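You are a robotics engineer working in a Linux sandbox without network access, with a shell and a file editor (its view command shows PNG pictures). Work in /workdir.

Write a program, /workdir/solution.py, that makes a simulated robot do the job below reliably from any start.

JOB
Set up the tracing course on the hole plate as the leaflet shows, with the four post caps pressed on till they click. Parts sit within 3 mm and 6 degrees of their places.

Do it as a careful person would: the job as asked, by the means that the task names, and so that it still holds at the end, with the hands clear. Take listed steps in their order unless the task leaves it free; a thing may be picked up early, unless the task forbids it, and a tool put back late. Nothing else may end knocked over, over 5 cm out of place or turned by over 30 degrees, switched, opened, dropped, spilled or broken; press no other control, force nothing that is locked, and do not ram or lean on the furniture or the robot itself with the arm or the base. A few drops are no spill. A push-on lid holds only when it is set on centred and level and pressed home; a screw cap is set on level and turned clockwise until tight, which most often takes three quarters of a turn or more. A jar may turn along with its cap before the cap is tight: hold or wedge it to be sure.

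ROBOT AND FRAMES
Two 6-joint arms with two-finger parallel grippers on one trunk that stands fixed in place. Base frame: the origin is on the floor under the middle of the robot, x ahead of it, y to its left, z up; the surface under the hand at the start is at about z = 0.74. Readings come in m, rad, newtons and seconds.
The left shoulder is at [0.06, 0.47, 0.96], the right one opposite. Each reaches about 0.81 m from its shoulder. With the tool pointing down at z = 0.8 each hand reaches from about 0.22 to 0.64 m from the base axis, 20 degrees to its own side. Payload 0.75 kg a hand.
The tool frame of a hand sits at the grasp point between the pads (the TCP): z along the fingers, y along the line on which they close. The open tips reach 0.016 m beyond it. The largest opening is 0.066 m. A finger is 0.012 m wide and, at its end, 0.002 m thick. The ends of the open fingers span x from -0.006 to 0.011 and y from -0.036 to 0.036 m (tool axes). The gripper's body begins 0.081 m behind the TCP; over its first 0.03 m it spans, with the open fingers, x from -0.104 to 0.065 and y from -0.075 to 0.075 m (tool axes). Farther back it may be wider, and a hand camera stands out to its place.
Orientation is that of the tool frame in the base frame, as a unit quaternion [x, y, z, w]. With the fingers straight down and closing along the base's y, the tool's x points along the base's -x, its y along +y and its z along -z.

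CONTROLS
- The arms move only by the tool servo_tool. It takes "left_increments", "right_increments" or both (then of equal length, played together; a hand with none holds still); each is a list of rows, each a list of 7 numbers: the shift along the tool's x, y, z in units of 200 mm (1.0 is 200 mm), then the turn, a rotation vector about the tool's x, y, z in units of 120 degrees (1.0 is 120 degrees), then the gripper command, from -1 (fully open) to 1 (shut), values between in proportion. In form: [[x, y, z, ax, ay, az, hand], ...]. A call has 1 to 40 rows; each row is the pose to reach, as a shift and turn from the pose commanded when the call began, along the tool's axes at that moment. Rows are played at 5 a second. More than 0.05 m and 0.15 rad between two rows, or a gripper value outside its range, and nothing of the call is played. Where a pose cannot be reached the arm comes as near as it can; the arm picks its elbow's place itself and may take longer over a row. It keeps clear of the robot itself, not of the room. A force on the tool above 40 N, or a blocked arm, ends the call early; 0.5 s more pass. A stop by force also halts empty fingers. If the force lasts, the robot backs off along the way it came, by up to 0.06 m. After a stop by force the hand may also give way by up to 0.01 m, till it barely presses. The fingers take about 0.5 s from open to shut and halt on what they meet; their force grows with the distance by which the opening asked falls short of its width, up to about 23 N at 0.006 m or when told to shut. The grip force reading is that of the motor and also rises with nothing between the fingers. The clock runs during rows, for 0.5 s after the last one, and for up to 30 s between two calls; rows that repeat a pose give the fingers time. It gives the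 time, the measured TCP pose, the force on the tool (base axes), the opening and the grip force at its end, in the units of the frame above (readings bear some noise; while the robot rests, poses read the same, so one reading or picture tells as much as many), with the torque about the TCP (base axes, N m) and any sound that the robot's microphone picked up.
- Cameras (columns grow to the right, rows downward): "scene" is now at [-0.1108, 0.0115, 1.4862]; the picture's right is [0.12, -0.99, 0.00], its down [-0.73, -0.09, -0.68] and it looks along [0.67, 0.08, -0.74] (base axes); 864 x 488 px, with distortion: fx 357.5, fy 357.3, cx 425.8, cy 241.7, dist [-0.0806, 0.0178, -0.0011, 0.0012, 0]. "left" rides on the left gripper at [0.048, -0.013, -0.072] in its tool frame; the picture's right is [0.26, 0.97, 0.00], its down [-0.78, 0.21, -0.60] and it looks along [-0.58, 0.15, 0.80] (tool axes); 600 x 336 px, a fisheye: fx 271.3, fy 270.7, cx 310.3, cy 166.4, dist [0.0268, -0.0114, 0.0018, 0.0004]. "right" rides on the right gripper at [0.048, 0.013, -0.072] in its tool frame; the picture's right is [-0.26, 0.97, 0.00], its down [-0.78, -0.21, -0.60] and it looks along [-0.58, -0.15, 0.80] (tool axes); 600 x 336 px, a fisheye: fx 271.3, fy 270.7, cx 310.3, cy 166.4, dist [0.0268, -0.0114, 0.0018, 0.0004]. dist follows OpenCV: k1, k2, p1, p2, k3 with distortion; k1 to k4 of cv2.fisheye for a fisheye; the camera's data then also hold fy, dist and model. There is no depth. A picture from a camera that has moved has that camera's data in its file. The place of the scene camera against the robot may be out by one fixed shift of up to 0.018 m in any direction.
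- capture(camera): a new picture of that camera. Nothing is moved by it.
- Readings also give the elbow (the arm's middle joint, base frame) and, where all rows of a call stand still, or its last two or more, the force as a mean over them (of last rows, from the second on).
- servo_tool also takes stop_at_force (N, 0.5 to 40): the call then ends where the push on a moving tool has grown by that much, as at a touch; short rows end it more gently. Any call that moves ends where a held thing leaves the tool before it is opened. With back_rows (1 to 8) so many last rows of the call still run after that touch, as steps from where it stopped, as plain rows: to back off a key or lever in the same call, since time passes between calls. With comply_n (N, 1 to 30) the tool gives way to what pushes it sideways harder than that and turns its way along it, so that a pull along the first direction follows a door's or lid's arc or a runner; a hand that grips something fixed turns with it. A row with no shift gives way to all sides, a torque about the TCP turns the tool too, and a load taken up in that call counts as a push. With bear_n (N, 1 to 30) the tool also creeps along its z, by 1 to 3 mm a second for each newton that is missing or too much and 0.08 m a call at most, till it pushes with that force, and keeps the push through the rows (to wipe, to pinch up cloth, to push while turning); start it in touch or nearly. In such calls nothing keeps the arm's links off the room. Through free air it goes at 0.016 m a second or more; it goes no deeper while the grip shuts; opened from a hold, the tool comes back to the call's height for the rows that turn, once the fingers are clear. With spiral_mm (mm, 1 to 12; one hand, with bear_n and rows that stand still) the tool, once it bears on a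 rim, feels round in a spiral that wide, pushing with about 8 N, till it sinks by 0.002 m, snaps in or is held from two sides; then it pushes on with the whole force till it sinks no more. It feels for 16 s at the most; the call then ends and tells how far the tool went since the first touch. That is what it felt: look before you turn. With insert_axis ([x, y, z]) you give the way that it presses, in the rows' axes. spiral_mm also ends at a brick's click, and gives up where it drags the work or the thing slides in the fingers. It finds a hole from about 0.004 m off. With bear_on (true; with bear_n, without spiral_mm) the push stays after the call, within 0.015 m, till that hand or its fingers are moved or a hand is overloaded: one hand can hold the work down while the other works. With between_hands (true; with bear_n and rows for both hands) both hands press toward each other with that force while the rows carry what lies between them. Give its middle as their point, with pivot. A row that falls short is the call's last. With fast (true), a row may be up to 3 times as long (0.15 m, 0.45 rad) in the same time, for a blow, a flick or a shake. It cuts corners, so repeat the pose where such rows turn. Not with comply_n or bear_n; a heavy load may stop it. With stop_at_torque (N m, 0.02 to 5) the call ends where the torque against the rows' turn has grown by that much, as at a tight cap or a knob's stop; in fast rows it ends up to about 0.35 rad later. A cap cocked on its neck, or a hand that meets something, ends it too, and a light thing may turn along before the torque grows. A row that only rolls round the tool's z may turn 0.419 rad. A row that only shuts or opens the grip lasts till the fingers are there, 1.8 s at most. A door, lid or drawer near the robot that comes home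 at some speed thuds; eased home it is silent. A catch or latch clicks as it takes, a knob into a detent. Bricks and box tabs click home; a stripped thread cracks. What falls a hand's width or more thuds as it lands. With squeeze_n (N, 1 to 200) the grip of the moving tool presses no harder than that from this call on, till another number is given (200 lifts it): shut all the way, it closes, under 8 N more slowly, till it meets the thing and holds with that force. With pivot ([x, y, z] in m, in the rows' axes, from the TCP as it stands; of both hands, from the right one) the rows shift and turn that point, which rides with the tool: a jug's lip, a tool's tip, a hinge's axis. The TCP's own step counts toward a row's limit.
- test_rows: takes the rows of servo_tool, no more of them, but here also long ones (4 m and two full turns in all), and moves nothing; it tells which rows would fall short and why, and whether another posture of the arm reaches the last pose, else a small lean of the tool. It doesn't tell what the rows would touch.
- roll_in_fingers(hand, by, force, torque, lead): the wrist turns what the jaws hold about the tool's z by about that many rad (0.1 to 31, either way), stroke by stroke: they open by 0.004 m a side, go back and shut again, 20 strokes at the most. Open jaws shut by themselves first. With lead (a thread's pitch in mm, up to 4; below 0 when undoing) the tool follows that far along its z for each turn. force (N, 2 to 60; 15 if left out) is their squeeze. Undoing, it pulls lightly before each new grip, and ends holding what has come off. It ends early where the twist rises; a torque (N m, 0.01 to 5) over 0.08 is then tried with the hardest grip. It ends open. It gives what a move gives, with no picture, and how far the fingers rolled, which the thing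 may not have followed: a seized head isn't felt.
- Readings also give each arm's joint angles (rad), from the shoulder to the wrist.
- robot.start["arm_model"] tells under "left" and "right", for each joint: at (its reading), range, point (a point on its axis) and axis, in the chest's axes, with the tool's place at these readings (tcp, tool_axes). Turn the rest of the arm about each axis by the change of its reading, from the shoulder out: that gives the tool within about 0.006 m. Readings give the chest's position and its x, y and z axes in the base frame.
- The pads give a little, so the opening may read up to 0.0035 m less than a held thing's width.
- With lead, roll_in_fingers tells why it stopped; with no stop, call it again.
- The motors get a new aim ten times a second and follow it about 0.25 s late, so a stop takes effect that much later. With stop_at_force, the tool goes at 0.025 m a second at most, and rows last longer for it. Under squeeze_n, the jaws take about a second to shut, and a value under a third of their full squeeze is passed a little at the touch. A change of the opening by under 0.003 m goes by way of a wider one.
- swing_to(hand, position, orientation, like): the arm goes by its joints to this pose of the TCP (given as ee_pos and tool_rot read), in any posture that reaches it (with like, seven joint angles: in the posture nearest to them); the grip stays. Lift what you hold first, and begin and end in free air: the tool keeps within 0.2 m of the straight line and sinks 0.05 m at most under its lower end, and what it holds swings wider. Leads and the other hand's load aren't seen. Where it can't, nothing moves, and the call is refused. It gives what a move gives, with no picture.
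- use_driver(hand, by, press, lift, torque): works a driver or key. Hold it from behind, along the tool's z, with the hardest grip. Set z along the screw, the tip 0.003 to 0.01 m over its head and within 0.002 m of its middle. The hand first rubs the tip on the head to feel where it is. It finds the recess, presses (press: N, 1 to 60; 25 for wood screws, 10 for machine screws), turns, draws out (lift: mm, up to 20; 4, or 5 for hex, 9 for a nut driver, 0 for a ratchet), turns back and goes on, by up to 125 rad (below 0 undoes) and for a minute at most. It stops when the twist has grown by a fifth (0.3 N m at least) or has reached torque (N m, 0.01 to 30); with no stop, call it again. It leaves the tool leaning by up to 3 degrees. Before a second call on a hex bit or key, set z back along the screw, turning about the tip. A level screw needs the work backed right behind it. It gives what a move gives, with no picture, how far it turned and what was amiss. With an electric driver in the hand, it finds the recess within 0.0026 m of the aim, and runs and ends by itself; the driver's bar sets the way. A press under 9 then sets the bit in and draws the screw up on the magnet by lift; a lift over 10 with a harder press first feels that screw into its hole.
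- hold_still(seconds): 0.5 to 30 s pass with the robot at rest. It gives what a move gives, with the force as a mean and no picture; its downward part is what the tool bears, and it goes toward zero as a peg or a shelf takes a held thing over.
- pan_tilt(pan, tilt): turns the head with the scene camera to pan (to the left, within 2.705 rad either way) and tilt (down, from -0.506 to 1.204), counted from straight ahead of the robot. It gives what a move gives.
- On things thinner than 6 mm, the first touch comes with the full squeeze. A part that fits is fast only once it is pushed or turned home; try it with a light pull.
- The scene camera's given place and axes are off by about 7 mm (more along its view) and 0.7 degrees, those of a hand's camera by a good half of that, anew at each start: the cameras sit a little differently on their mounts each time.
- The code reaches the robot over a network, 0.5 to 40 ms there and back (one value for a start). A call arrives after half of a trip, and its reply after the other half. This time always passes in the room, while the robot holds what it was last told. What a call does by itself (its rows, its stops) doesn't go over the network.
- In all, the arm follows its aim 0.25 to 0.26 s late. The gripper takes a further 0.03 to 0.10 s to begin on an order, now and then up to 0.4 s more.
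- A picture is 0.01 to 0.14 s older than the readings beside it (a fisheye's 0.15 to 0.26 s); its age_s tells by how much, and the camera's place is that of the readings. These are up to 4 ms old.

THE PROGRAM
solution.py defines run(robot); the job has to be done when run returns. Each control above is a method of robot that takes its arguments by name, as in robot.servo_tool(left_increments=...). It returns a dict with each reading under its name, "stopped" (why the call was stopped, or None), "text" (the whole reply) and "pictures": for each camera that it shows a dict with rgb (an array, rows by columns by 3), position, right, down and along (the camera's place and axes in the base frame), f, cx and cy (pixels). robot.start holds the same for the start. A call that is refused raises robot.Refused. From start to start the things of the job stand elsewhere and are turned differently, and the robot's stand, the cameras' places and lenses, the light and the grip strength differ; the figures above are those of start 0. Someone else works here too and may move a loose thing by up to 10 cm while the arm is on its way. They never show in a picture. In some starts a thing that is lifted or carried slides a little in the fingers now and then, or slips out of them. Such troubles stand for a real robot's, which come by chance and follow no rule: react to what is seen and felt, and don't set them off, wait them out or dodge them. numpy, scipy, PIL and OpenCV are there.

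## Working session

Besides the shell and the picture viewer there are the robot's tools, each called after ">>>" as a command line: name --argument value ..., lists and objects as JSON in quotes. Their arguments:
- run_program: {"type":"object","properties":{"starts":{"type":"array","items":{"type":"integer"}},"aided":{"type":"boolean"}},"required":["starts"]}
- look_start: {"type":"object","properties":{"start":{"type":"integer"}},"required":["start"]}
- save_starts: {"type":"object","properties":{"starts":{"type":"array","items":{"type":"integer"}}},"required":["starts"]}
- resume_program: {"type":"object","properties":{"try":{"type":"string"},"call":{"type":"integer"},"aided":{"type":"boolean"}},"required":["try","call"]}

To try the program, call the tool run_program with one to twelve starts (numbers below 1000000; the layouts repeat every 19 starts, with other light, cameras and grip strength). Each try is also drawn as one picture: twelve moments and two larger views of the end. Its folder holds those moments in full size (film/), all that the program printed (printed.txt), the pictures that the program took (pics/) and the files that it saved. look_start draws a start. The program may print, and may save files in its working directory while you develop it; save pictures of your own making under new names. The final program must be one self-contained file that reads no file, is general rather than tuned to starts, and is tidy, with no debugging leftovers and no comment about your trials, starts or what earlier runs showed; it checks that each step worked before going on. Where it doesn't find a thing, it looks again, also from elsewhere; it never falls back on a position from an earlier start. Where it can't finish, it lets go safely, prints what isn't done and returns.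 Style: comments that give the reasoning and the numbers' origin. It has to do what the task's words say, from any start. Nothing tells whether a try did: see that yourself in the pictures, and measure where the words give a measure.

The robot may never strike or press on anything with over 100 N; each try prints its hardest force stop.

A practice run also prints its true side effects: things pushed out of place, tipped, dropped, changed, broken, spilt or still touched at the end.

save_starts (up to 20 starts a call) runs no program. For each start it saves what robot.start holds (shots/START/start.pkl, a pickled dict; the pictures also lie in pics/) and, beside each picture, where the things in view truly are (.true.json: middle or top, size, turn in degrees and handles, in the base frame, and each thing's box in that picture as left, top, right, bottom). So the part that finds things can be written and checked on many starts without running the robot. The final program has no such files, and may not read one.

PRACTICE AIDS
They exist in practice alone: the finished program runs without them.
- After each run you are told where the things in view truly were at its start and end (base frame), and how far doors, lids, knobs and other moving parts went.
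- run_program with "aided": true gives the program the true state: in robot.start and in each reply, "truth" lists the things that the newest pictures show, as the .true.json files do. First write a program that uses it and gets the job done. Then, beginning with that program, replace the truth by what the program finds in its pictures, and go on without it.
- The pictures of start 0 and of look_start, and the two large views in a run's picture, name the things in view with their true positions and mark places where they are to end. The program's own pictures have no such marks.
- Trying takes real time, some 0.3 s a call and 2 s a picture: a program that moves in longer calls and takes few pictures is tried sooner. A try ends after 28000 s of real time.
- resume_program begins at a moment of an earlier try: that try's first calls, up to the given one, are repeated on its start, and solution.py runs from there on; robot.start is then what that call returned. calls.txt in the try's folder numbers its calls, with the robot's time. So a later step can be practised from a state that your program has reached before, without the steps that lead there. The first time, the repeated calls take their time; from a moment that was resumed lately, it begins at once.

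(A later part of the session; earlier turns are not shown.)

```bash
cd /workdir/dev && cat src/80_work.py
```

```text
# ---------------------------------------------------------------- looking round

def facing(side, point, tilt, turn=0.0):
    """Tool axes that lean by tilt away from the shoulder towards a point, turned by turn."""
    return tool_axes(heading(point - shoulder(side)) + turn, tilt)


def vantage(arm, point, distance):
    """A comfortable pose from which the hand's camera has a point in front of the fingers."""
    for tilt in (0, -0.15, 0.15, -0.3, 0.3, 0.45, 0.6, 0.75):
        axes = facing(arm.side, point, tilt)
        sight = axes @ unit([-0.28, -0.08 * SIDES[arm.side], 0.96])
        tool = Pose(point - distance * sight - axes @ arm.cal.mount.p, axes)
        tool = tool.shifted(1.02 * inward(tool))
        if strain(arm.cal, tool) < 0.8:
            break
    return tool


class Lookout:
    """Gets to know the arms and the bench."""

    # Tilt, turn and distance of the views that calibrate an arm; between them all joints move.
    CALIBRATION_VIEWS = [(0.1, 0, 0.22), (0.0, -0.9, 0.14), (0.45, -0.6, 0.12), (0.5, 0, 0.25),
                         (0.45, 0.6, 0.12), (0.0, 0.9, 0.14), (-0.25, 0, 0.16), (0.25, 0, 0.1)]
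    # In front of the fingers a view covers 0.15 m by 0.5 m, so these show all that is in reach twice.
    SWEEP = {side: [(x, ys[0]) for x in (0.27, 0.39, 0.51, 0.62)] + [(x, ys[1]) for x in (0.59, 0.48, 0.37, 0.25)]
             for side, ys in (('right', (-0.43, -0.2)), ('left', (0.3, 0.05)))}

    def __init__(self, robot):
        self.robot = robot
        self.arms = {side: Arm(robot, side) for side in SIDES}
        self.bench = None
        self.doubts = []            # where a closer look did not bear out a find

    @property
    def height(self):
        return self.bench.safe_height() if self.bench else 0.87

    def use(self, side):
        """One arm works at a time, with the other one parked."""
        for other in self.arms.values():
            if other.side != side:
                other.park(self.height)
        return self.arms.get(side)

    def plate_from_afar(self):
        """The plate to within a few centimetres, by the head's camera."""
        self.use(None)
        for pan, tilt in ((-0.1, 0.9), (0.25, 0.75), (-0.4, 1.05)):
            self.robot.pan_tilt(pan=pan, tilt=tilt)
            picture = self.robot.capture(camera='scene')['pictures']['scene']
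            plate = find_plate(View(picture, given_camera(picture)))
            if plate is not None:
                return plate
        raise Mishap('the hole plate is not to be seen')

    def circle(self, arm, plate):
        """Views of the plate from all round, each with the arm's motor angles."""
        for tilt, turn, distance in self.CALIBRATION_VIEWS:
            axes = facing(arm.side, plate.p, tilt, turn)
            tool = Pose(plate.p - distance * axes @ arm.cal.mount.R[:, 2], axes)
            tool.p[2] = max(tool.p[2], 0.89)
            for _ in range(30):
                if strain(arm.cal, tool) > 1:
                    tool.p += 0.01 * unit((shoulder(arm.side) - tool.p) * [1, 1, 0])
            arm.travel(tool, self.height)
            yield arm.look(), arm.q

    def calibrate(self):
        """Both hands look at the plate's holes; that gives their errors and its place."""
        plate, sightings, views = self.plate_from_afar(), [], []
        for side, arm in self.arms.items():
            arm.cal = Calibration(side)
        for side in SIDES:
            arm, count = self.use(side), 0
            shots = [(match_holes(view, plate, 0.08), view, q) for view, q in self.circle(arm, plate)]
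            # The pattern repeats, so the view with most of it comes first; the others then have to agree.
            for match, view, q in sorted(shots, key=lambda shot: -len(shot[0][0]) if shot[0] else 0):
                view.pose = arm.cal.tool(q) * arm.cal.mount
                match = match_holes(view, plate, 0.025) if count else match
                if match and (count == 0 or np.linalg.norm(match[2].p - view.pose.p) < 0.025):
                    sightings.append((side, q, plate.inv() * match[2]))
                    views.append(view)
                    plate, count = calibrate(self.arms, plate, sightings), count + 1
            if count < 5 or np.abs(arm.cal.x / Calibration.SPREAD).max() > 4.5:
                raise Mishap(f'the {side} hand does not make out the holes of the plate')
        for view, (_, _, camera) in zip(views, sightings):
            view.pose = plate * camera
        self.bench = Bench(right_way_round(views, plate))

    def sweep(self, shift):
        views = []
        for side in sorted(SIDES, key=lambda side: self.arms[side].parked):
            arm = self.use(side)
            for x, y in self.SWEEP[side]:
                arm.travel(vantage(arm, np.array([x, y, TABLE_Z]) + shift, 0.28), self.height)
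                views.append(arm.look())
        return views

    def follow_plate(self, views):
        """Finds the plate in these views; if it is far from where it was, the head's camera helps."""
        bench = self.bench
        near = sorted(views, key=lambda view: np.linalg.norm(view.pose.p + [0.1, 0, 0] - bench.plate.p))[:6]
        for far in (False, True):
            guess = self.plate_from_afar() if far else bench.plate
            found = [plate for plate in (plate_in(view, guess, 0.05) for view in near) if plate is not None]
            for plate in found:
                if sum(np.linalg.norm(plate.p - other.p) < 6 * MM for other in found) > max(1, len(found) / 2):
                    return bench.move_plate(right_way_round(near, plate) if far else plate)
        raise Mishap('the hole plate is not to be seen')

    def survey(self, shift=np.zeros(3)):
        """Looks the whole bench over: checks the loose parts known so far and seeks the others."""
        bench, views = self.bench, self.sweep(shift)
        self.follow_plate(views)
        survey = Survey(views, bench, self.doubts)
        bench.boards = survey.boards()
        bench.front = survey.front_edge()
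        for part in list(bench.parts):
            if bench.on_plate(part.pose) and part.kind.pegged and bench.socket(part.kind, part.pose):
                if not survey.is_filled(part.pose.p):
                    bench.parts.remove(part)
            elif part.step is None and not bench.on_stems(part.kind, part.pose):
                part.pose, score = refine(views, part.kind, part.pose)
                if score < FOUND or part.kind is CAP:       # a cap that fell over would still fit its old pose
                    bench.parts.remove(part)
        # The steel parts come last, when all that could be taken for them is accounted for.
        for kind in (ARCH, WAVE, ZIGZAG, START_CONE, FINISH_CONE, BALL, TEACH, CAP, RING, POST):
            lacking = sum(step.kind is kind for step in COURSE) - sum(part.kind is kind for part in bench.parts)
            if lacking:
                bench.parts += survey.find(kind, bench.parts, lacking)
        bench.complete()
        return survey


# ---------------------------------------------------------------- handling a part

EMPTY = 0.8 * MM    # shut on nothing, the fingers read less than this
SEEN = 0.38         # likeness that confirms a part where it is expected: it scores 0.5 to 0.8, bare ground under 0.3


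def spot(view, kind, pose, reach):
    """A part's pose in one close view, if it is within reach of pose; else None."""
    guesses, fits = [pose], []
    if kind.pegged and not is_upright(pose):        # from afar it looks much the same end for end
        middle = pose.to_world(kind.middle * UP)
        guesses.append(Pose(middle, rot_z(np.pi)) * Pose(-middle) * pose)
    for guess in guesses:
        shifts, scores = score_grid([view], kind, guess, reach, 1.2 * MM)
        guess = guess.shifted(shifts[np.argmax(scores - 0.05 * np.sum(shifts ** 2, axis=1) / reach ** 2)])
        spread = play(kind, guess) * ([0.5, 0.5, 0.4, 1, 1, 0.4] if kind.family == 'contour' else 0.6)
        fits.append(fit_shape([view], shape_at(kind, guess), guess, spread)[0])
    scores = [score_at([view], kind, fit) for fit in fits]
    return fits[int(np.argmax(scores))] if max(scores) > SEEN else None


def spot_in_hand(view, tool, kind, grip, held):
    """The pose of the held part in the tool's frame. It may have slid along the pads or swung between them.

    A cap or a ring is too squat to show a swing, and a wire leaves a contour some play in all ways.
    """
    squat, best = kind.height < 0.02, (-np.inf, held)
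    slides = level_grid((-7 * MM, 7.5 * MM), (-10 * MM, 10.5 * MM), 0, 1 * MM).reshape(-1, 3)[:, [0, 2, 1]]
    # A slide along the line of sight hardly shows, so it takes more to make us believe in one.
    lengths = np.linalg.norm(slides, axis=1) + np.abs(slides @ unit(PAD - tool.to_local(view.pose.p)))
    swings = [0] if squat else [0, 4, -4, 8, -8, 13, -13, 18, -18]
    for swing, twist in np.array(list(itertools.product(swings, [0, 5, -5] if grip.on_wire else [0]))) * DEG:
        swung = Pose(PAD, rot_y(swing)) * Pose(-PAD) * held * Pose(grip.pad, rot_z(twist)) * Pose(-grip.pad)
        scores = likeness(view, kind, tool * swung, slides @ tool.R.T)[0]
        scores -= 0.01 * lengths / MM + 0.025 * np.sqrt((abs(swing) + abs(twist)) / (4 * DEG))
        if scores.max() > best[0]:
            best = (scores.max(), swung.shifted(slides[scores.argmax()]))
    spread = np.r_[1.5 * MM, 1.5 * MM, 1.2 * MM, 1.2 * DEG, (1 if squat else 3) * DEG,
                   1.2 * DEG * (kind.family == 'contour')]
    if grip.on_wire:
        spread *= [1.5, 2, 1, 2, 1, 2]
    return tool.inv() * fit_shape([view], kind.shape, tool * best[1], spread, (6, 4, 3, 2, 1.5))[0]


def levelled(pose):
    return Pose(pose.p, rot_z(heading(pose.R[:, 0])))


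class Carry:
    """One leg of a part's way: picking it up, carrying it and putting it down."""

    def __init__(self, lookout, part, leg, step=None):
        self.bench, self.height, self.doubts = lookout.bench, lookout.height, lookout.doubts
        self.part, self.kind, self.leg, self.grip, self.step = part, part.kind, leg, leg.grip, step
        self.arm = lookout.use(leg.side)
        self.arm.clicked, self.arm.yaw_slack = False, (0.4 if part.kind.family == 'contour' else 2) * DEG
        self.held = None            # the part's pose in the tool's frame
        self.aloft = False          # whether the part would fall if the fingers opened
        self.lens = None            # any view from this hand, to work out what others would show
        self.on_plate = self.bench.on_plate(leg.target)
        self.local = self.bench.plate.inv() * leg.target
        self.neighbours = self.bench.assembly(leg.target) if self.on_plate else None
        self.sink = self.bench.socket(self.kind, leg.target)        # from the first touch to the seat
        self.stir = 0 if self.kind.pegged else 2.2 * MM             # a peg that is stirred would drag the plate

    def forget(self, why):
        """Takes the part off the map, so that it is sought anew."""
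        self.doubts.append(self.part.middle)
        self.bench.parts.remove(self.part)
        raise Mishap(f'the {self.kind.name} {why}')

    def approach(self):
        """Puts the open fingers round the part; False if it has shifted enough to call for a new plan."""
        arm, leg, kind, grip = self.arm, self.leg, self.kind, self.grip.pose
        arm.travel(arm.backed_off(leg.source * grip, self.height), self.height, leg.openings[0])
        self.lens = arm.look()
        pose = spot(self.lens, kind, leg.source, 0.01)
        if pose is None:
            self.forget('is not where it was')
        self.part.pose = pose
        if np.linalg.norm(pose.p - leg.source.p) > 6 * MM:
            return False
        arm.travel(self.grip.entry(pose * grip), self.height)
        if self.grip.on_wire:
            arm.line(self.grip.entry(pose * grip), 0.01)
        for _ in range(4):
            touched = arm.settle(pose * grip, PAD, 1.1 * MM)
            pose = spot(arm.look(), kind, pose, 4 * MM)
            if pose is None:
                self.forget('is not where it was')
            self.part.pose = pose
            off = arm.miss(pose * grip, PAD)[:3]
            if touched and -4 * MM < off[2] < 0:        # the tips are down on the board, not on the part
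                off[2] = 0
            if np.all(np.abs(off @ arm.tool.R) < [2.2 * MM, 1.6 * MM, 2.5 * MM]):
                return True
        raise Mishap(f'the {kind.name} is not between the fingers')

    def take(self):
        """Closes the fingers; that centres the part between the pads and squares it to them."""
        arm, grip = self.arm, self.grip
        held = arm.tool.inv() * self.part.pose
        axes = rot_y(heading((held.R @ grip.pose.R)[[2, 0], 2])) @ grip.pose.R.T
        self.held = Pose(held.to_world(grip.pad) * [1, 0, 1] - axes @ grip.pad, axes)
        arm.set_opening(0)
        if not self.is_firm():
            self.forget('was not there for the fingers to take')

    def is_firm(self):
        """The pads give, so the opening reads up to 3.5 mm less than the part's width."""
        return max(self.grip.width - 5 * MM, EMPTY) < self.arm.gap < self.grip.width + 2 * MM

    @property
    def swing(self):
        """How far the part is turned in the fingers from the planned grip."""
        return np.linalg.norm(vec_of(self.held.R @ self.grip.pose.R))

    def aim(self, seat, above=0.0):
        return seat.shifted(above * UP) * self.held.inv()

    def look(self):
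        """Sees how the part sits in the hand; returns the view, with the part masked out."""
        arm = self.arm
        view = arm.look()
        if not self.is_firm():
            raise Mishap(f'the {self.kind.name} has slipped from the grip')
        self.held = spot_in_hand(view, arm.tool, self.kind, self.grip, self.held)
        arm.load = self.held.to_world(self.kind.skin)
        if self.swing > 18 * DEG or score_at([view], self.kind, arm.tool * self.held) < SEEN - 0.13:
            raise Mishap(f'the {self.kind.name} does not sit in the fingers as it should')
        view.free[cv2.dilate(paint(view, self.kind.shape.pieces, arm.tool * self.held), disc(2)) > 0] = 0
        return view

    def by_neighbours(self, view, seat):
        """The seat as the parts already in place round it show it; None if they do not.

        A right fit finds over 0.4 of their outline, a wrong one under 0.3.
        """
        if self.neighbours is not None:
            spread = np.array([1.2 * MM, 1.2 * MM, 0.8 * MM, 0.2 * DEG, 0.2 * DEG, 0.3 * DEG])
            seat, found = fit_shape([view], self.neighbours, seat, spread, (5, 3, 2, 1.5))
            if found > 0.38:
                return seat
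        return None

    def seat_in(self, view):
        """The seat by a close view, in which the plate's holes and parts show up the arm's last errors."""
        if not self.on_plate:
            return self.leg.target
        plate, holes = plate_close_up(view, self.bench.plate)
        seat = plate * self.local
        return levelled(seat.towards(self.by_neighbours(view, seat) or seat, 1 / (1 + len(holes) ** 2 / 5)))

    def overviews(self, tool, part=None):
        """Safe poses near a tool pose; first those that show most holes of the plate, and the part if given."""
        arm, bench, lens = self.arm, self.bench, self.lens
        hand = paint(lens, fingers(arm.gap), lens.pose * arm.cal.mount.inv())
        if self.held is not None:
            hand |= paint(lens, self.kind.shape.pieces, lens.pose * arm.cal.mount.inv() * self.held)
        clear = np.uint8(cv2.dilate(hand, disc(10)) == 0)
        clear[:10] = 0
        holes = bench.plate.to_world(HOLE_POINTS)
        others = [other for other in bench.parts if bench.on_plate(other.pose) and other is not self.part]
        level = rot_z(heading(tool.R[:, 1]))
        ranked = []
        for across, back, rise in itertools.product((0, -0.04, 0.04), (0, -0.03, 0.03, 0.06), (0, 0.04)):
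            pose = arm.backed_off(tool, bench.safe_height() + rise).shifted(level @ [across, back, 0])
            camera = within_reach(arm.side, pose) * arm.cal.mount
            seen = sample(clear, lens.project(holes, camera), cv2.INTER_NEAREST) > 0
            for other in others:
                seen &= ~other.kind.shape.hides(other.pose.to_local(holes), other.pose.to_local(camera.p))
            merit = min(seen.sum(), 7) - 25 * np.linalg.norm([across, back, rise])
            if part is not None:
                skin = part.pose.to_world(part.kind.skin)
                merit += 12 * sample(clear, lens.project(skin, camera), cv2.INTER_NEAREST).mean()
            ranked.append((merit, pose))
        return [pose for _, pose in sorted(ranked, key=lambda entry: -entry[0])]

    def check_plate(self):
        """Makes sure from a safe height that the plate is still there, and follows small shifts of it."""
        bench, seat = self.bench, self.leg.target
        for tool in self.overviews(self.aim(seat))[:3]:
            self.arm.travel(tool, self.height)
            view = self.look()
            plate = plate_in(view, bench.plate, 0.025)
            if plate is None and self.by_neighbours(view, seat):
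                return
            if plate is not None and np.linalg.norm((plate * self.local).p - seat.p) < 0.02:
                return bench.move_plate(plate)
        raise Mishap('the hole plate is not where it was')

    def bring(self):
        """Lifts the part and carries it to just above its seat; returns that seat."""
        arm, seat = self.arm, self.leg.target
        self.aloft, arm.load = True, self.held.to_world(self.kind.skin)
        arm.line(arm.tool.shifted(0.024 * UP), 0.008)
        if self.on_plate:
            self.check_plate()
            seat = self.bench.plate * self.local
        arm.travel(self.aim(seat), self.height)
        arm.settle(self.aim(seat, self.sink + 0.012), self.held.p, 2.5 * MM)
        return self.seat_in(self.look())

    def ends(self, seat):
        """Where the held part's peg or holes are, in the seat's frame."""
        return (seat.inv() * self.arm.tool * self.held).to_world(self.kind.ends)

    def feel_in(self, seat, sink):
        """Lets the part down from just above its hole or stems; True if it gets a good way in."""
        arm = self.arm
        if self.kind.family != 'contour':
            arm.lower(self.aim(seat, sink - 6 * MM), self.held.p, 4, 5 * MM, self.stir)
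            return arm.clicked or self.ends(seat)[0, 2] < sink - 3 * MM
        # A bar with one end on a tip swings in the fingers under 2 N, too little to feel, and from
        # 5 degrees on it binds on the other stem. So it goes down in small steps, watched by the camera.
        top, held_up = self.ends(seat)[:, 2].max(), False
        for _ in range(14):
            if held_up:     # stirring frees the joints of their friction, and that lets the hand down too
                arm.nudge(self.aim(seat), self.held.p, 0.8 * MM, max(arm.bearing(), 0), self.stir)
            else:
                arm.nudge(self.aim(seat), self.held.p, 2.2 * MM)
            self.look()
            heights = self.ends(seat)[:, 2]
            if heights.max() < sink - 5 * MM:
                return True
            if np.ptp(heights) > 8 * MM or arm.bearing() > 7:
                break
            top, held_up = heights.max(), top - 0.8 * MM < heights.max() < sink + 3 * MM
        return False

    def press(self, seat):
        """Lowers the part till it rests; True if that is on its seat.

        Heights are known to about 2 mm, those of a bar's ends to 5 mm while the hand bears on it.
        """
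        self.arm.lower(self.aim(seat, -2.5 * MM), self.held.p, 4, 6 * MM)
        if self.kind.family == 'contour':
            self.look()
        heights = self.ends(seat)[:, 2]
        return self.arm.clicked or heights.mean() < 4.5 * MM and heights.max() < 10 * MM

    def unbind(self):
        """Raises the low end of a bar that is askew on a stem; a straight pull would draw the post out."""
        pose = self.arm.tool * self.held
        skew = np.ptp(pose.to_world(self.kind.ends)[:, 2])
        if is_upright(pose) and skew > 3 * MM:
            self.arm.line(self.aim(levelled(pose), skew / 2), 2 * MM)

    def thread(self, seat, sink, looking):
        """Gets a peg home in its hole or a part home on its stems; returns the seat as it was felt.

        The plate slides under a few newtons, so the part is never dragged over it: it is let down
        gently, and if it does not sink in it is lifted and tried at the likeliest place that is left.
        The chamfers catch a miss of about 1.5 mm, and the seat is mostly known that well.
        """
        arm, span = self.arm, np.arange(-15, 16) * 0.4 * MM
        # The errors that the seat may have: along x, along y, and a twist that moves a bar's ends apart in y.
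        x, y, twist = np.meshgrid(span, span, span if self.kind.family == 'contour' else [0], indexing='ij')
        chance = (1 + (x ** 2 + y ** 2 + 2 * twist ** 2) / (2.8 * MM) ** 2) ** -4
        for _ in range(10):
            best = np.unravel_index(gaussian_filter(chance, 2).argmax(), chance.shape)
            trial = seat * Pose([x[best], y[best], 0], rot_z(twist[best] / HOLE_SPAN))
            arm.settle(self.aim(trial, sink + 4 * MM), self.held.p, 1.3 * MM)
            if self.feel_in(trial, sink):
                felt = levelled(arm.tool * self.held)
                felt.p[2] = seat.p[2]
                if self.press(felt):
                    return felt
            for end, got in zip(self.kind.ends[:, 0], self.ends(seat)):
                miss = np.hypot(x + end - got[0], y + twist * end / HOLE_SPAN - got[1])
                if got[2] < min(sink, self.ends(seat)[:, 2].max()) - 3 * MM:        # this end went in
                    chance *= 0.2 + np.exp(-(miss / (2.2 * MM)) ** 2)
                else:       # it touched down about where it was aimed, and may have slid on from there
                    aimed = np.hypot(x - x[best], y - y[best] + (twist - twist[best]) * end / HOLE_SPAN)
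                    chance *= 1 - 0.8 * np.exp(-(miss / (1.5 * MM)) ** 4)
                    chance *= 1 - 0.5 * np.exp(-(aimed / (1.3 * MM)) ** 2)
            self.unbind()
            arm.line(self.aim(trial, sink + 0.012), 6 * MM)
            view = self.look()
            seat = self.seat_in(view) if looking else seat
            others = self.bench.points(without=self.part)
            if self.swing > 6 * DEG and tightness(self.bench, others, self.aim(seat), arm.gap) == np.inf:
                break
        raise Mishap(f'the {self.kind.name} does not go in')

    def click(self, seat):
        """Presses a cap on till it is heard to snap; that takes about 5 N if it is centred."""
        self.arm.lower(self.aim(seat, -8 * MM), self.held.p, 20, 4 * MM, self.stir)
        if self.arm.clicked:
            self.part.pose, self.part.step = self.bench.place(self.step), self.step

    def let_go(self, opening):
        arm = self.arm
        if arm.opening == 0:
            arm.relax()
            arm.set_opening(opening)
        arm.load, self.held = arm.load[:0], None
        entry = self.grip.entry(arm.tool)
        arm.line(entry, 0.01)
        arm.line(entry.shifted(0.015 * UP), 0.01)

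    def inspect(self, tool):
        """Looks at the part that was put down from this pose of the tool; True if it is on its seat."""
        arm, kind, bench = self.arm, self.kind, self.bench
        arm.travel(self.overviews(tool, self.part)[0], bench.safe_height())
        view = arm.look()
        if self.on_plate:
            bench.move_plate(plate_in(view, bench.plate, 0.015) or bench.plate)
        seat = self.seat_in(view)
        if not self.sink:
            pose = spot(view, kind, seat, 8 * MM)
            self.part.pose = pose or seat
            return pose is not None
        # In a hole or on stems it can only be too high. The camera tells a rise of 4 mm, though not by much.
        rises = np.arange(-2 * MM, self.sink + 4 * MM, 1 * MM)
        scores = np.array([score_at([view], kind, seat.shifted(rise * UP)) - 0.05 * (rise > 3.5 * MM)
                           for rise in rises])
        rise = rises[scores.argmax()] * (rises[scores.argmax()] > 3.5 * MM)
        self.part.pose = (bench.plate * self.local).shifted(rise * UP)
        return scores.max() > SEEN - 0.05 and rise == 0

    def run(self):
        if not self.approach():
            return
        self.take()
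        part, seat = self.part, self.leg.target
        off = part.pose.p - seat.p
        if self.step and is_upright(part.pose) and np.hypot(*off[:2]) < 3 * MM and off[2] < self.sink - 3 * MM:
            # It is in already and only has to be pressed home; a pull on a cap would draw out its post.
            seat = levelled(part.pose.shifted(-off[2] * UP))
            self.press(seat)
        elif self.sink:
            seat = self.thread(self.bring(), self.sink, True)
        else:
            seat = self.bring()
            self.arm.settle(self.aim(seat, 5 * MM), self.held.p, 1.5 * MM)
            self.press(seat)
        self.aloft, part.pose = False, seat
        if self.kind is CAP and self.step:
            self.click(seat)
        tool = self.arm.tool
        self.let_go(self.leg.openings[1])
        seated = self.inspect(tool)
        if self.step and (part.step if self.kind is CAP else seated):
            part.pose, part.step = self.bench.place(self.step), self.step
        elif self.step or not seated:
            raise Mishap(f'the {self.kind.name} is not home')

    def put_back(self):
        """Sets the part down by touch where it came from; one that has slipped may hang much lower."""
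        arm, home = self.arm, self.part.pose
        sink, slack = self.bench.socket(self.kind, home), 0 if self.is_firm() else 0.065
        self.unbind()
        arm.travel(self.aim(home), self.height + slack)
        if sink and not slack:
            arm.settle(self.aim(home, sink + 0.011), self.held.p, 3 * MM)
            self.thread(home, sink, False)
        else:
            arm.settle(self.aim(home, slack + 0.015), self.held.p, 3 * MM)
            arm.lower(self.aim(home, -2.5 * MM), self.held.p, 3, 6 * MM)

    def give_up(self):
        """After a mishap: what is still held is put back, and the hand is lifted clear."""
        arm = self.arm
        try:
            if self.aloft:
                arm.set_opening(0)
                if arm.gap > EMPTY:
                    self.put_back()
        finally:
            self.let_go(max(*self.leg.openings, self.kind.width + 9 * MM))
            arm.line(arm.raised(arm.tool, self.height), 0.015)
```

```bash
cd /workdir/dev && cat src/90_run.py src/55_fit.py
```

```text
# ---------------------------------------------------------------- the job

class Job(Lookout):
    def __init__(self, robot):
        super().__init__(robot)
        self.failed = []            # (kind, leg) of what went wrong; the planner shies away from the like

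    def open_steps(self):
        done = [part.step for part in self.bench.parts] if self.bench else []
        return [step for step in COURSE if step not in done]

    def next_move(self):
        """The part, step and legs to go on with. Of like steps the farthest comes first, while there is room."""
        bench, steps = self.bench, self.open_steps()
        kind = steps[0].kind
        steps = sorted((step for step in steps if step.kind is kind),
                       key=lambda step: -min(np.linalg.norm(bench.place(step).p - shoulder(side)) for side in SIDES))
        parts = [part for part in bench.parts if part.kind is kind and part.step is None]
        if not parts:
            raise Mishap(f'no {kind.name} is to be seen')
        parts.sort(key=lambda part: (not bench.on_plate(part.pose), np.linalg.norm(part.pose.p - bench.plate.p)))
        # One that is at its place already, though not home, stays there.
        pairs = [(part, step) for step in steps for part in parts
                 if np.linalg.norm((part.pose.p - bench.place(step).p)[:2]) < 0.012]
        cals = {side: arm.cal for side, arm in self.arms.items()}
        failed = [leg for what, leg in self.failed if what is kind]
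        for part, step in pairs + [(part, steps[0]) for part in parts]:
            legs = Planner(bench, cals, part, failed).route(bench.place(step))
            if legs:
                return part, step, legs
        raise Mishap(f'there is no way to bring the {steps[0].name}')

    def work(self):
        """Takes one part one leg further."""
        part, step, legs = self.next_move()
        carry = Carry(self, part, legs[0], step if len(legs) == 1 else None)
        try:
            carry.run()
        except Exception:
            self.failed.append((part.kind, legs[0]))
            carry.give_up()
            raise

    def review(self):
        """A last look: a part that is missing from its place and lies elsewhere has to be put in again."""
        bench, survey = self.bench, self.survey()
        for part in [part for part in bench.parts if part.kind is not POST]:        # the caps vouch for the posts
            if refine(survey.views, part.kind, part.pose, np.repeat([1 * MM, 0], 3))[1] < SEEN:
                others = [other for other in bench.parts if other is not part]
                for stray in survey.find(part.kind, others, 1):
                    if np.linalg.norm((stray.middle - part.middle)[:2]) > 0.02:
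                        part.pose, part.step = stray.pose, None
                        raise Mishap(f'the {part.kind.name} has left its place')


def run(robot):
    job = Job(robot)
    # After each mishap the bench is looked over anew, each time from slightly different places.
    shifts = itertools.cycle(np.array([(0, 0, 0), (0.03, 0.05, -0.03), (-0.03, -0.05, -0.03), (0.02, -0.1, 0.02)]))
    futile = 0                      # mishaps since the last step that was done
    for shift in itertools.islice(shifts, 25):
        left = len(job.open_steps())
        try:
            job.use(None)
            if job.bench is None:
                job.calibrate()
            job.survey(shift)
            for _ in range(4 * len(COURSE)):
                if job.open_steps():
                    job.work()
            job.review()
            break
        except Exception as trouble:
            print('Looking again:', trouble)
        futile = futile + 1 if len(job.open_steps()) >= left else 0
        if futile == 6:
            break
    try:
        job.use(None)
    except (Mishap, robot.Refused) as trouble:
        print('The hands are not parked:', trouble)
    left = [step.name for step in job.open_steps()]
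    print('Not done: ' + ', '.join(left) if left else 'The course is set up.')


# ---------------------------------------------------------------- fitting a shape to pictures

def edge_strength(view, pixels, normals):
    """Relative change of colour per pixel across a line with these normals."""
    change = sample(view.slope_x, pixels) * normals[..., :1] + sample(view.slope_y, pixels) * normals[..., 1:]
    return np.sqrt(np.sum(change ** 2, axis=-1))


def find_edges(view, pixels, normals, reach):
    """For each point of an outline: how far out along its normal the edge lies, and a weight."""
    steps = np.linspace(-reach, reach, int(8 * reach) + 1)
    strength = edge_strength(view, pixels[:, None] + steps[:, None] * normals[:, None], normals[:, None])
    is_peak = (strength[:, 1:-1] >= strength[:, :-2]) & (strength[:, 1:-1] > strength[:, 2:])
    merit = is_peak * np.sqrt(strength[:, 1:-1]) * np.exp(-(steps[1:-1] / reach) ** 2)
    best, rows = merit.argmax(axis=1) + 1, np.arange(len(pixels))
    before, peak, after = (strength[rows, best + k] for k in (-1, 0, 1))
    finer = np.clip(0.5 * (after - before) / np.maximum(2 * peak - before - after, 1e-9), -0.5, 0.5)
    weight = (merit.max(axis=1) > 0) * peak ** 2 / (peak ** 2 + 0.03 ** 2)
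    return steps[best] + finer * (steps[1] - steps[0]), weight


def fit_shape(views, shape, start, spread, reaches=(4, 3, 2, 1.5)):
    """Moves a shape onto its edges in the views; returns its pose and the share of its outline found.

    spread gives the uncertainty of start: three shifts and three turns along the part's own axes.
    """
    x, found = np.zeros(6), 0.0

    def place(values):
        return start * Pose().nudged(values * spread)

    for reach in reaches:
        slopes, gaps, weights = [], [], []
        for view in views:
            points, pixels, normals = outline(view, shape, place(x))
            seen = view.shows(pixels)
            points, pixels, normals = points[seen], pixels[seen], normals[seen]
            gap, weight = find_edges(view, pixels, normals, reach)
            moved = [view.project(place(x + 0.01 * e).to_world(points)) - pixels for e in np.eye(6)]
            slopes.append(np.sum(np.array(moved) * normals, axis=2).T / 0.01)
            gaps.append(gap)
            weights.append(weight)
        slope, gap, weight = map(np.concatenate, (slopes, gaps, weights))
        if len(gap) < 6:
            return start, 0.0
        step = np.zeros(6)
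        for width in (reach, reach / 2, reach / 4, reach / 4):
            trust = weight / (1 + ((gap - slope @ step) / width) ** 2) ** 2 / 0.8 ** 2
            step = np.linalg.solve((slope.T * trust) @ slope + np.eye(6), (slope.T * trust) @ gap - x)
        x = x + step
        found = np.mean(weight * (np.abs(gap - slope @ step) < 0.8))
    return place(x), found


def likeness(view, kind, pose, shifts):
    """How well (0 to 1) a part fits a picture at each of these shifts, and the share of it that is in view.

    Most of the score is for edges that run along its outline; edges that cross it count against it,
    so clutter scores nothing. The rest is for its colour inside and not outside. A true part has over
    0.25 of its colour just inside the outline; an outline with less than 0.2 loses most of its score.
    """
    size = view.focal[0] * kind.width / np.linalg.norm(pose.p - view.pose.p)
    points, _, normals = outline(view, shape_at(kind, pose), pose, max(2.0, size / 6))
    pixels = view.project(pose.to_world(points)[None] + shifts[:, None])
    seen = view.shows(pixels)
    across, along = (edge_strength(view, pixels, way[None]) ** 2 for way in (normals, normals[:, ::-1] * [1, -1]))
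    sharp = (across - along) / (across + along + 0.012 ** 2)        # 0.012: about the pictures' grain
    edges = np.sum(seen * sharp, axis=1) / (seen.sum(axis=1) + 3)
    tinted = seen & (points[:, 2] <= kind.tinted)
    inside, outside = (sample(view.colour(kind.colour), pixels + normals * step * max(1.5, size / 12))
                       for step in (-1, 1))
    # Steel looks like the table and the plate, so in front of those only its edges speak for it.
    colour = inside * (1 - (1 - np.maximum(sharp, 0) if 'steel' in kind.colour else 0.8) * outside)
    count = tinted.sum(axis=1) + 3
    edges *= np.minimum(0.4 + 3 * (np.sum(tinted * inside, axis=1) + 0.6) / count, 1)
    return 0.65 * edges + 0.35 * np.sum(tinted * colour, axis=1) / count, seen.mean(axis=1)
```

```bash
cd /workdir/dev && cat src/60_bench.py src/52_parts.py; cat t_rec.py
```

```text
# ---------------------------------------------------------------- the bench and the room on it

# What stands 8 mm proud of the boards, in a board's frame (x away from the robot): the blocks
# under the contours and the pegs for the rings on one, the pegs for the caps on the other.
CONTOUR_RACK = np.array([(x + along, y + across, 8) for x in (-21, 34, 89) for y in (-42, 42)
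                         for along in range(-16, 17, 4) for across in (-4, 4)]
                        + [(-88 + a, y + b, 8) for y in (-35, 35) for a in (-2, 2) for b in (-2, 2)]) * MM
CAP_RACK = np.array([(-80 + a, y + b, 8) for y in (-75, -25, 25, 75) for a in (-2, 2) for b in (-2, 2)]) * MM


def on_deck(decks, points, margin=0.0):
    """Whether points lie over the plate or a board; a deck is (pose, size)."""
    over = np.zeros(np.shape(points)[:-1], bool)
    for pose, size in decks:
        over |= np.all(np.abs(pose.to_local(points)[..., :2]) < size / 2 + margin, axis=-1)
    return over


class Bench:
    """Where everything is, as far as we know."""

    def __init__(self, plate):
        self.plate, self.boards = plate, []
        self.front = np.inf             # x of the table's front edge
        self.back = np.inf              # x of the foot of the leaflet, at the least
        self.racks = np.zeros((0, 3))
        self.parts = []

    @property
    def decks(self):
        return [(self.plate, PLATE_SIZE)] + [(board, BOARD_SIZE) for board in self.boards]

    def complete(self):
        """Adds what follows from the parts' places: which rack is on which board, and the free depth."""
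        caps = np.array([part.pose.p for part in self.parts if part.kind in (POST, CAP)]).reshape(-1, 3)
        self.racks = self.racks[:0]
        for board in self.boards:
            has_caps = on_deck([(board, BOARD_SIZE)], caps).any()
            self.racks = np.r_[self.racks, board.to_world(CAP_RACK if has_caps else CONTOUR_RACK)]
        depths = [pose.p[0] + np.abs(pose.R[0, :2]) @ size / 2 for pose, size in self.decks]
        self.back = max(depths + [part.middle[0] + 0.02 for part in self.parts])

    def place(self, step):
        """The pose that a step of the leaflet asks for."""
        holes = np.array([HOLES[name] for name in step.holes])
        return self.plate * Pose(holes.mean(axis=0) + step.height * UP, rot_z(heading(holes[-1] - holes[0])))

    def on_plate(self, pose):
        return bool(on_deck(self.decks[:1], pose.p)) and pose.p[2] > DECK_Z - PEG - 4 * MM

    def move_plate(self, plate):
        """The plate was seen elsewhere; what stands on it has gone along."""
        plate = Pose([*plate.p[:2], DECK_Z], rot_z(heading(plate.R[:, 0])))
        change = plate * self.plate.inv()
        for part in self.parts:
            if self.on_plate(part.pose):
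                part.pose = change * part.pose
        self.plate = plate

    def socket(self, kind, pose):
        """How deep a part at this pose stands in a hole or on a board's peg."""
        if not is_upright(pose) or not on_deck(self.decks, pose.p):
            return 0.0
        if kind.pegged:
            return PEG * (pose.p[2] < DECK_Z - PEG / 2)
        if self.on_plate(pose):
            return max(DECK_Z + STEM_TOP - pose.p[2], 0) * (pose.p[2] > DECK_Z + 0.025)
        on_peg = np.linalg.norm(self.racks[:, :2] - pose.p[:2], axis=1).min(initial=1) < 6 * MM
        return 8 * MM * (on_peg and kind.family != 'contour')

    def on_stems(self, kind, pose):
        return not kind.pegged and self.on_plate(pose) and self.socket(kind, pose) > 0

    def at_rest(self, part):
        """A part's pose without the millimetre or two by which a fit may have it sunk or floating."""
        sunk = self.socket(part.kind, part.pose) * part.kind.pegged
        gap = self.ground(part.middle) - sunk - part.pose.to_world(part.kind.skin)[:, 2].min()
        return part.pose.shifted(gap * (abs(gap) < 3 * MM) * UP)

    def assembly(self, frame):
        """The parts put in place within 0.14 m of a frame, as one shape in that frame; None if there are none."""
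        near = [part for part in self.parts if part.step and np.linalg.norm(part.pose.p - frame.p) < 0.14]
        pieces = [(frame.inv() * part.pose).to_world(piece) for part in near for piece in part.kind.seated_shape.pieces]
        return Shape(pieces) if pieces else None

    def points(self, without=None):
        """Points all over everything that stands on the table and the decks."""
        return np.concatenate([self.racks, self.plate.to_world(NAME_BAR)]
                              + [part.pose.to_world(part.kind.skin) for part in self.parts if part is not without])

    def safe_height(self):
        """Above this nothing is in the way; a contour on its board, the tallest loose thing, ends at 0.842."""
        return max(0.842, self.points()[:, 2].max()) + 0.018

    def ground(self, points, margin=0.0):
        return np.where(on_deck(self.decks, points, margin), DECK_Z, TABLE_Z)


FINGER_SHAPE, BODY_SHAPE = Shape(FINGER), Shape(HAND_BODY)
FINGER_SKIN, BODY_SKIN = FINGER_SHAPE.skin(6 * MM), BODY_SHAPE.skin(15 * MM)


def hand_skin(gap):
    return np.concatenate([BODY_SKIN] + [(FINGER_SKIN + [0, gap / 2, 0]) * [1, sign, 1] for sign in (-1, 1)])


def tightness(bench, points, tool, gap):
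    """How near the hand comes to the points or the ground: 0 with room to spare, inf if it may touch.

    The fingers are placed by sight to about a millimetre, and the body's outline is known to
    about 3 mm; the cost is 1 at twice that. Only the fingertips may skim the ground.
    """
    local = tool.to_local(points)
    local = local[(np.abs(local[:, 1]) < 0.1) & (np.abs(local[:, 0] + 0.025) < 0.11) & (local[:, 2] < 0.03)]
    folded = np.c_[local[:, 0], np.abs(local[:, 1]) - gap / 2, local[:, 2]]
    hand = tool.to_world(hand_skin(gap))
    above = hand[:, 2] - bench.ground(hand, 3 * MM)
    body = hand[:len(BODY_SKIN)]
    finger_room = FINGER_SHAPE.distance(folded[np.abs(folded[:, 0]) < 0.045]).min(initial=1) / MM
    body_room = min(BODY_SHAPE.distance(local[local[:, 2] < -0.05]).min(initial=1), above[:len(body)].min(),
                    np.min(bench.back + 0.6 * (body[:, 2] - TABLE_Z) - body[:, 0])) / (3 * MM)  # the leaflet leans back
    if finger_room < 0.7 or body_room < 0.5 or above.min() < 0.6 * MM:
        return np.inf
    return np.exp(0.9 * (2 - finger_room)) + np.exp(1.2 * (2 - body_room))


# ---------------------------------------------------------------- the parts and the leaflet
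# Sizes are in mm and were measured on close-up pictures. A part's frame has its origin in the
# middle of its underside, z up and, for a contour, x along the bar.

class Kind:
    """One sort of part. It has its colour up to the height tinted, most of it about the height middle.

    holds lists where the pads may take it, as (x, height, width there, dislike).
    """

    def __init__(self, name, family, pieces, colour, tinted, middle, width, holds):
        self.name, self.family, self.colour, self.holds = name, family, colour, holds
        self.tinted, self.middle, self.width = tinted * MM, middle * MM, width * MM
        self.shape = Shape(pieces)
        self.skin = self.shape.skin(4 * MM)
        self.height = self.skin[:, 2].max()
        self.pegged = family in ('pin', 'post')
        self.ends = np.outer([-1, 1] if family == 'contour' else [0], [HOLE_SPAN, 0, 0])    # its peg or holes
        # In a hole the peg does not show.
        self.seated_shape = Shape(pieces[1:]) if self.pegged else self.shape


def heights(width, *best_first):
    return [(0, height, width, 0.12 * rank) for rank, height in enumerate(best_first)]


def pin(name, colour, tinted, middle, *head):
    body = [(9.3, 14), (9.9, 14.6), (9.9, 27.4), (9.3, 28)]
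    holds = heights(20, 23, 25.5, 21, 27.5)
    return Kind(name, 'pin', lathe(PEG_PROFILE, body, *head), colour, tinted, middle, 20, holds)


def contour(name, colour, half_wire):
    """A bar with a hole near each end and a 5 mm wire, symmetric about the middle, on two collars."""
    path = np.array(half_wire + [(-x, z) for x, z in half_wire[-2::-1]])
    knots = [lathe(ball_profile(2.5, z, 4), count=8)[0] + [x * MM, 0, 0] for x, z in path]
    marks = [lathe(profile, count=16)[0] + [side * x * MM, 0, 0] for side in (-1, 1)
             for x, profile in ((60, [(4.5, 8), (4.5, 8.05)]), (35.5, [(4.3, 8), (4.3, 10)]))]
    wire = [np.concatenate(pair) for pair in zip(knots, knots[1:])]
    # The deeper the fingers reach past the bar and the nearer its middle, the safer it hangs.
    holds = [(x, height, 22, dislike + (x / 25) ** 2) for x in (0, -10, 10, -20, 20)
             for height, dislike in ((1.5, 0), (4, 0.3), (7.5, 1))]
    return Kind(name, 'contour', [slab(142, 22, 0, 8, 7)] + marks + wire, colour, 8.02, 4, 22, holds)


PEG = 14 * MM               # length of the 8 mm peg under each pin and post
HOLE_SPAN = 60 * MM         # from a contour's middle to each of its holes
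STEM_TOP = 58 * MM          # of a post above the plate; its shoulder is at 30 mm
PEG_PROFILE = [(3, 0), (4, 1), (4, 14)]
START_CONE = pin('start cone', 'green', 58, 27, [(9, 28), (0.6, 58)])
FINISH_CONE = pin('finish cone', 'red', 58, 27, [(9, 28), (0.6, 58)])
BALL = pin('gauge ball', 'black', 28.1, 19, [(3, 28), (3, 47)], ball_profile(10, 56))
TEACH = pin('teach point', 'brass', 70, 26, [(3.9, 28), (3.9, 53), (0.3, 70)])
POST = Kind('post', 'post', lathe(PEG_PROFILE, [(8.4, 14), (9, 14.6), (9, 43.4), (8.4, 44)],
                                  [(4, 44), (4, 69.5), (3.2, 71.3), (2, 72)]), 'polished steel', 72, 32, 18,
            heights(18, 33, 38, 27))
ZIGZAG = contour('zigzag contour', 'black', [(35.5, 10), (35.5, 52), (32, 58), (15, 32), (0, 62)])
WAVE = contour('wave contour', 'blue', [(35.5, 10), (35, 32), (30, 52), (22, 59.5), (13, 50), (0, 33)])
ARCH = contour('arch contour', 'red', [(35.5, 10), (35.5, 35), (32, 50), (24, 61), (13, 67.5), (0, 69.5)])
RING = Kind('ring', 'ring', lathe([(9.9, 0), (9.9, 8)], [(4.5, 8), (4.5, 8.05)]), 'steel', 8.02, 4, 20,
            heights(20, 7.8))
CAP = Kind('cap', 'cap', lathe([(8.9, 0), (8.9, 14), (6.5, 18)]), 'orange', 18, 9, 18, heights(18, 10, 12, 14))


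class Step:
    """One part's place: its holes and the height of its underside above the plate."""

    def __init__(self, kind, holes, height):
        self.kind, self.holes, self.height = kind, holes.split(), height * MM
        self.name = f"{kind.name} at {'-'.join(self.holes)}"


# The leaflet in its order. Like parts that follow each other are in one of its pictures.
COURSE = [Step(START_CONE, 'A2', -14), Step(FINISH_CONE, 'F3', -14), Step(BALL, 'D3', -14), Step(TEACH, 'C2', -14),
          *[Step(POST, hole, -14) for hole in ('B1', 'E1', 'B4', 'E4')],
          Step(ZIGZAG, 'B4 E4', 30), Step(WAVE, 'B1 E1', 30), Step(ARCH, 'B1 B4', 38),
          *[Step(RING, hole, 38) for hole in ('E1', 'E4')],
          *[Step(CAP, hole, 47) for hole in ('B1', 'E1', 'B4', 'E4')]]

PLATE_SIZE = np.array([0.25, 0.18])
BOARD_SIZE = np.array([0.25, 0.21])
BOARD = Shape([slab(*BOARD_SIZE / MM, -22, 0, 5)])


class Part:
    def __init__(self, kind, pose):
        self.kind, self.pose = kind, pose
        self.step = None            # the step of the leaflet that it has been put in place for

    @property
    def middle(self):
        return self.pose.to_world(self.kind.middle * UP)


def is_upright(pose):
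    return pose.R[2, 2] > 0.9


def shape_at(kind, pose):
    """What shows of a part at this pose."""
    in_hole = abs(pose.p[2] - (DECK_Z - PEG)) < 4 * MM and is_upright(pose)
    return kind.seated_shape if in_hole else kind.shape
from rv import *
def setup(name,ev,kn):
    d=loadrun(name); e=d['events'][int(ev)]
    views=[mkview(s) for s in d['shots'][e['n']-16:e['n']]]
    b=Bench(Pose(*e['plate'])); sv=Survey(views,b,[]); b.boards=sv.boards(); b.front=sv.front_edge()
    kind=[k for k in KINDS.values() if k.name.startswith(kn)][0]
    for p in e['parts']:
        if p[2] is not None or p[0]!=kind.name:
            P=Part(KINDS[p[0]],Pose(*p[1])); P.step=None if p[2] is None else COURSE[p[2]]; b.parts.append(P)
    return d,views,b,sv,kind
def show(legs):
    return None if not legs else ' | '.join('%s t%.0f u%.0f pad%s c%.1f to%s%s'%(l.side[0],l.grip.tilt/DEG,heading(np.cross(l.grip.pose.R[:,1],UP))/DEG,(l.grip.pad/MM)[[0,2]].round(),l.cost-LEG_COST,(l.target.p/MM).round(),'' if is_upright(l.target) else 'L') for l in legs)
if __name__=='__main__':
  for name in sys.argv[1:]:
    d,views,b,sv,kind=setup(*name.split(':')); t0=time.time()
    print(name,'patches',[((m/MM).round(),l,round(r,3)) for m,l,r in sv.patches(kind,False)])
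    F=sv.find(kind,b.parts,1); b.parts+=F; b.complete()
    print('  %.0fs'%(time.time()-t0),[((p.middle/MM).round(),p.pose.R[2].round(2),round(refine(views,kind,p.pose)[1],2)) for p in F],flush=True)
    if F:
        t0=time.time(); step=[s for s in COURSE if s.kind is kind and s not in [p.step for p in b.parts]][0]
        print('  ',show(Planner(b,{s:Calibration(s,x) for s,x in d['cal'].items()},F[0]).route(b.place(step))),'%.0fs'%(time.time()-t0))
```

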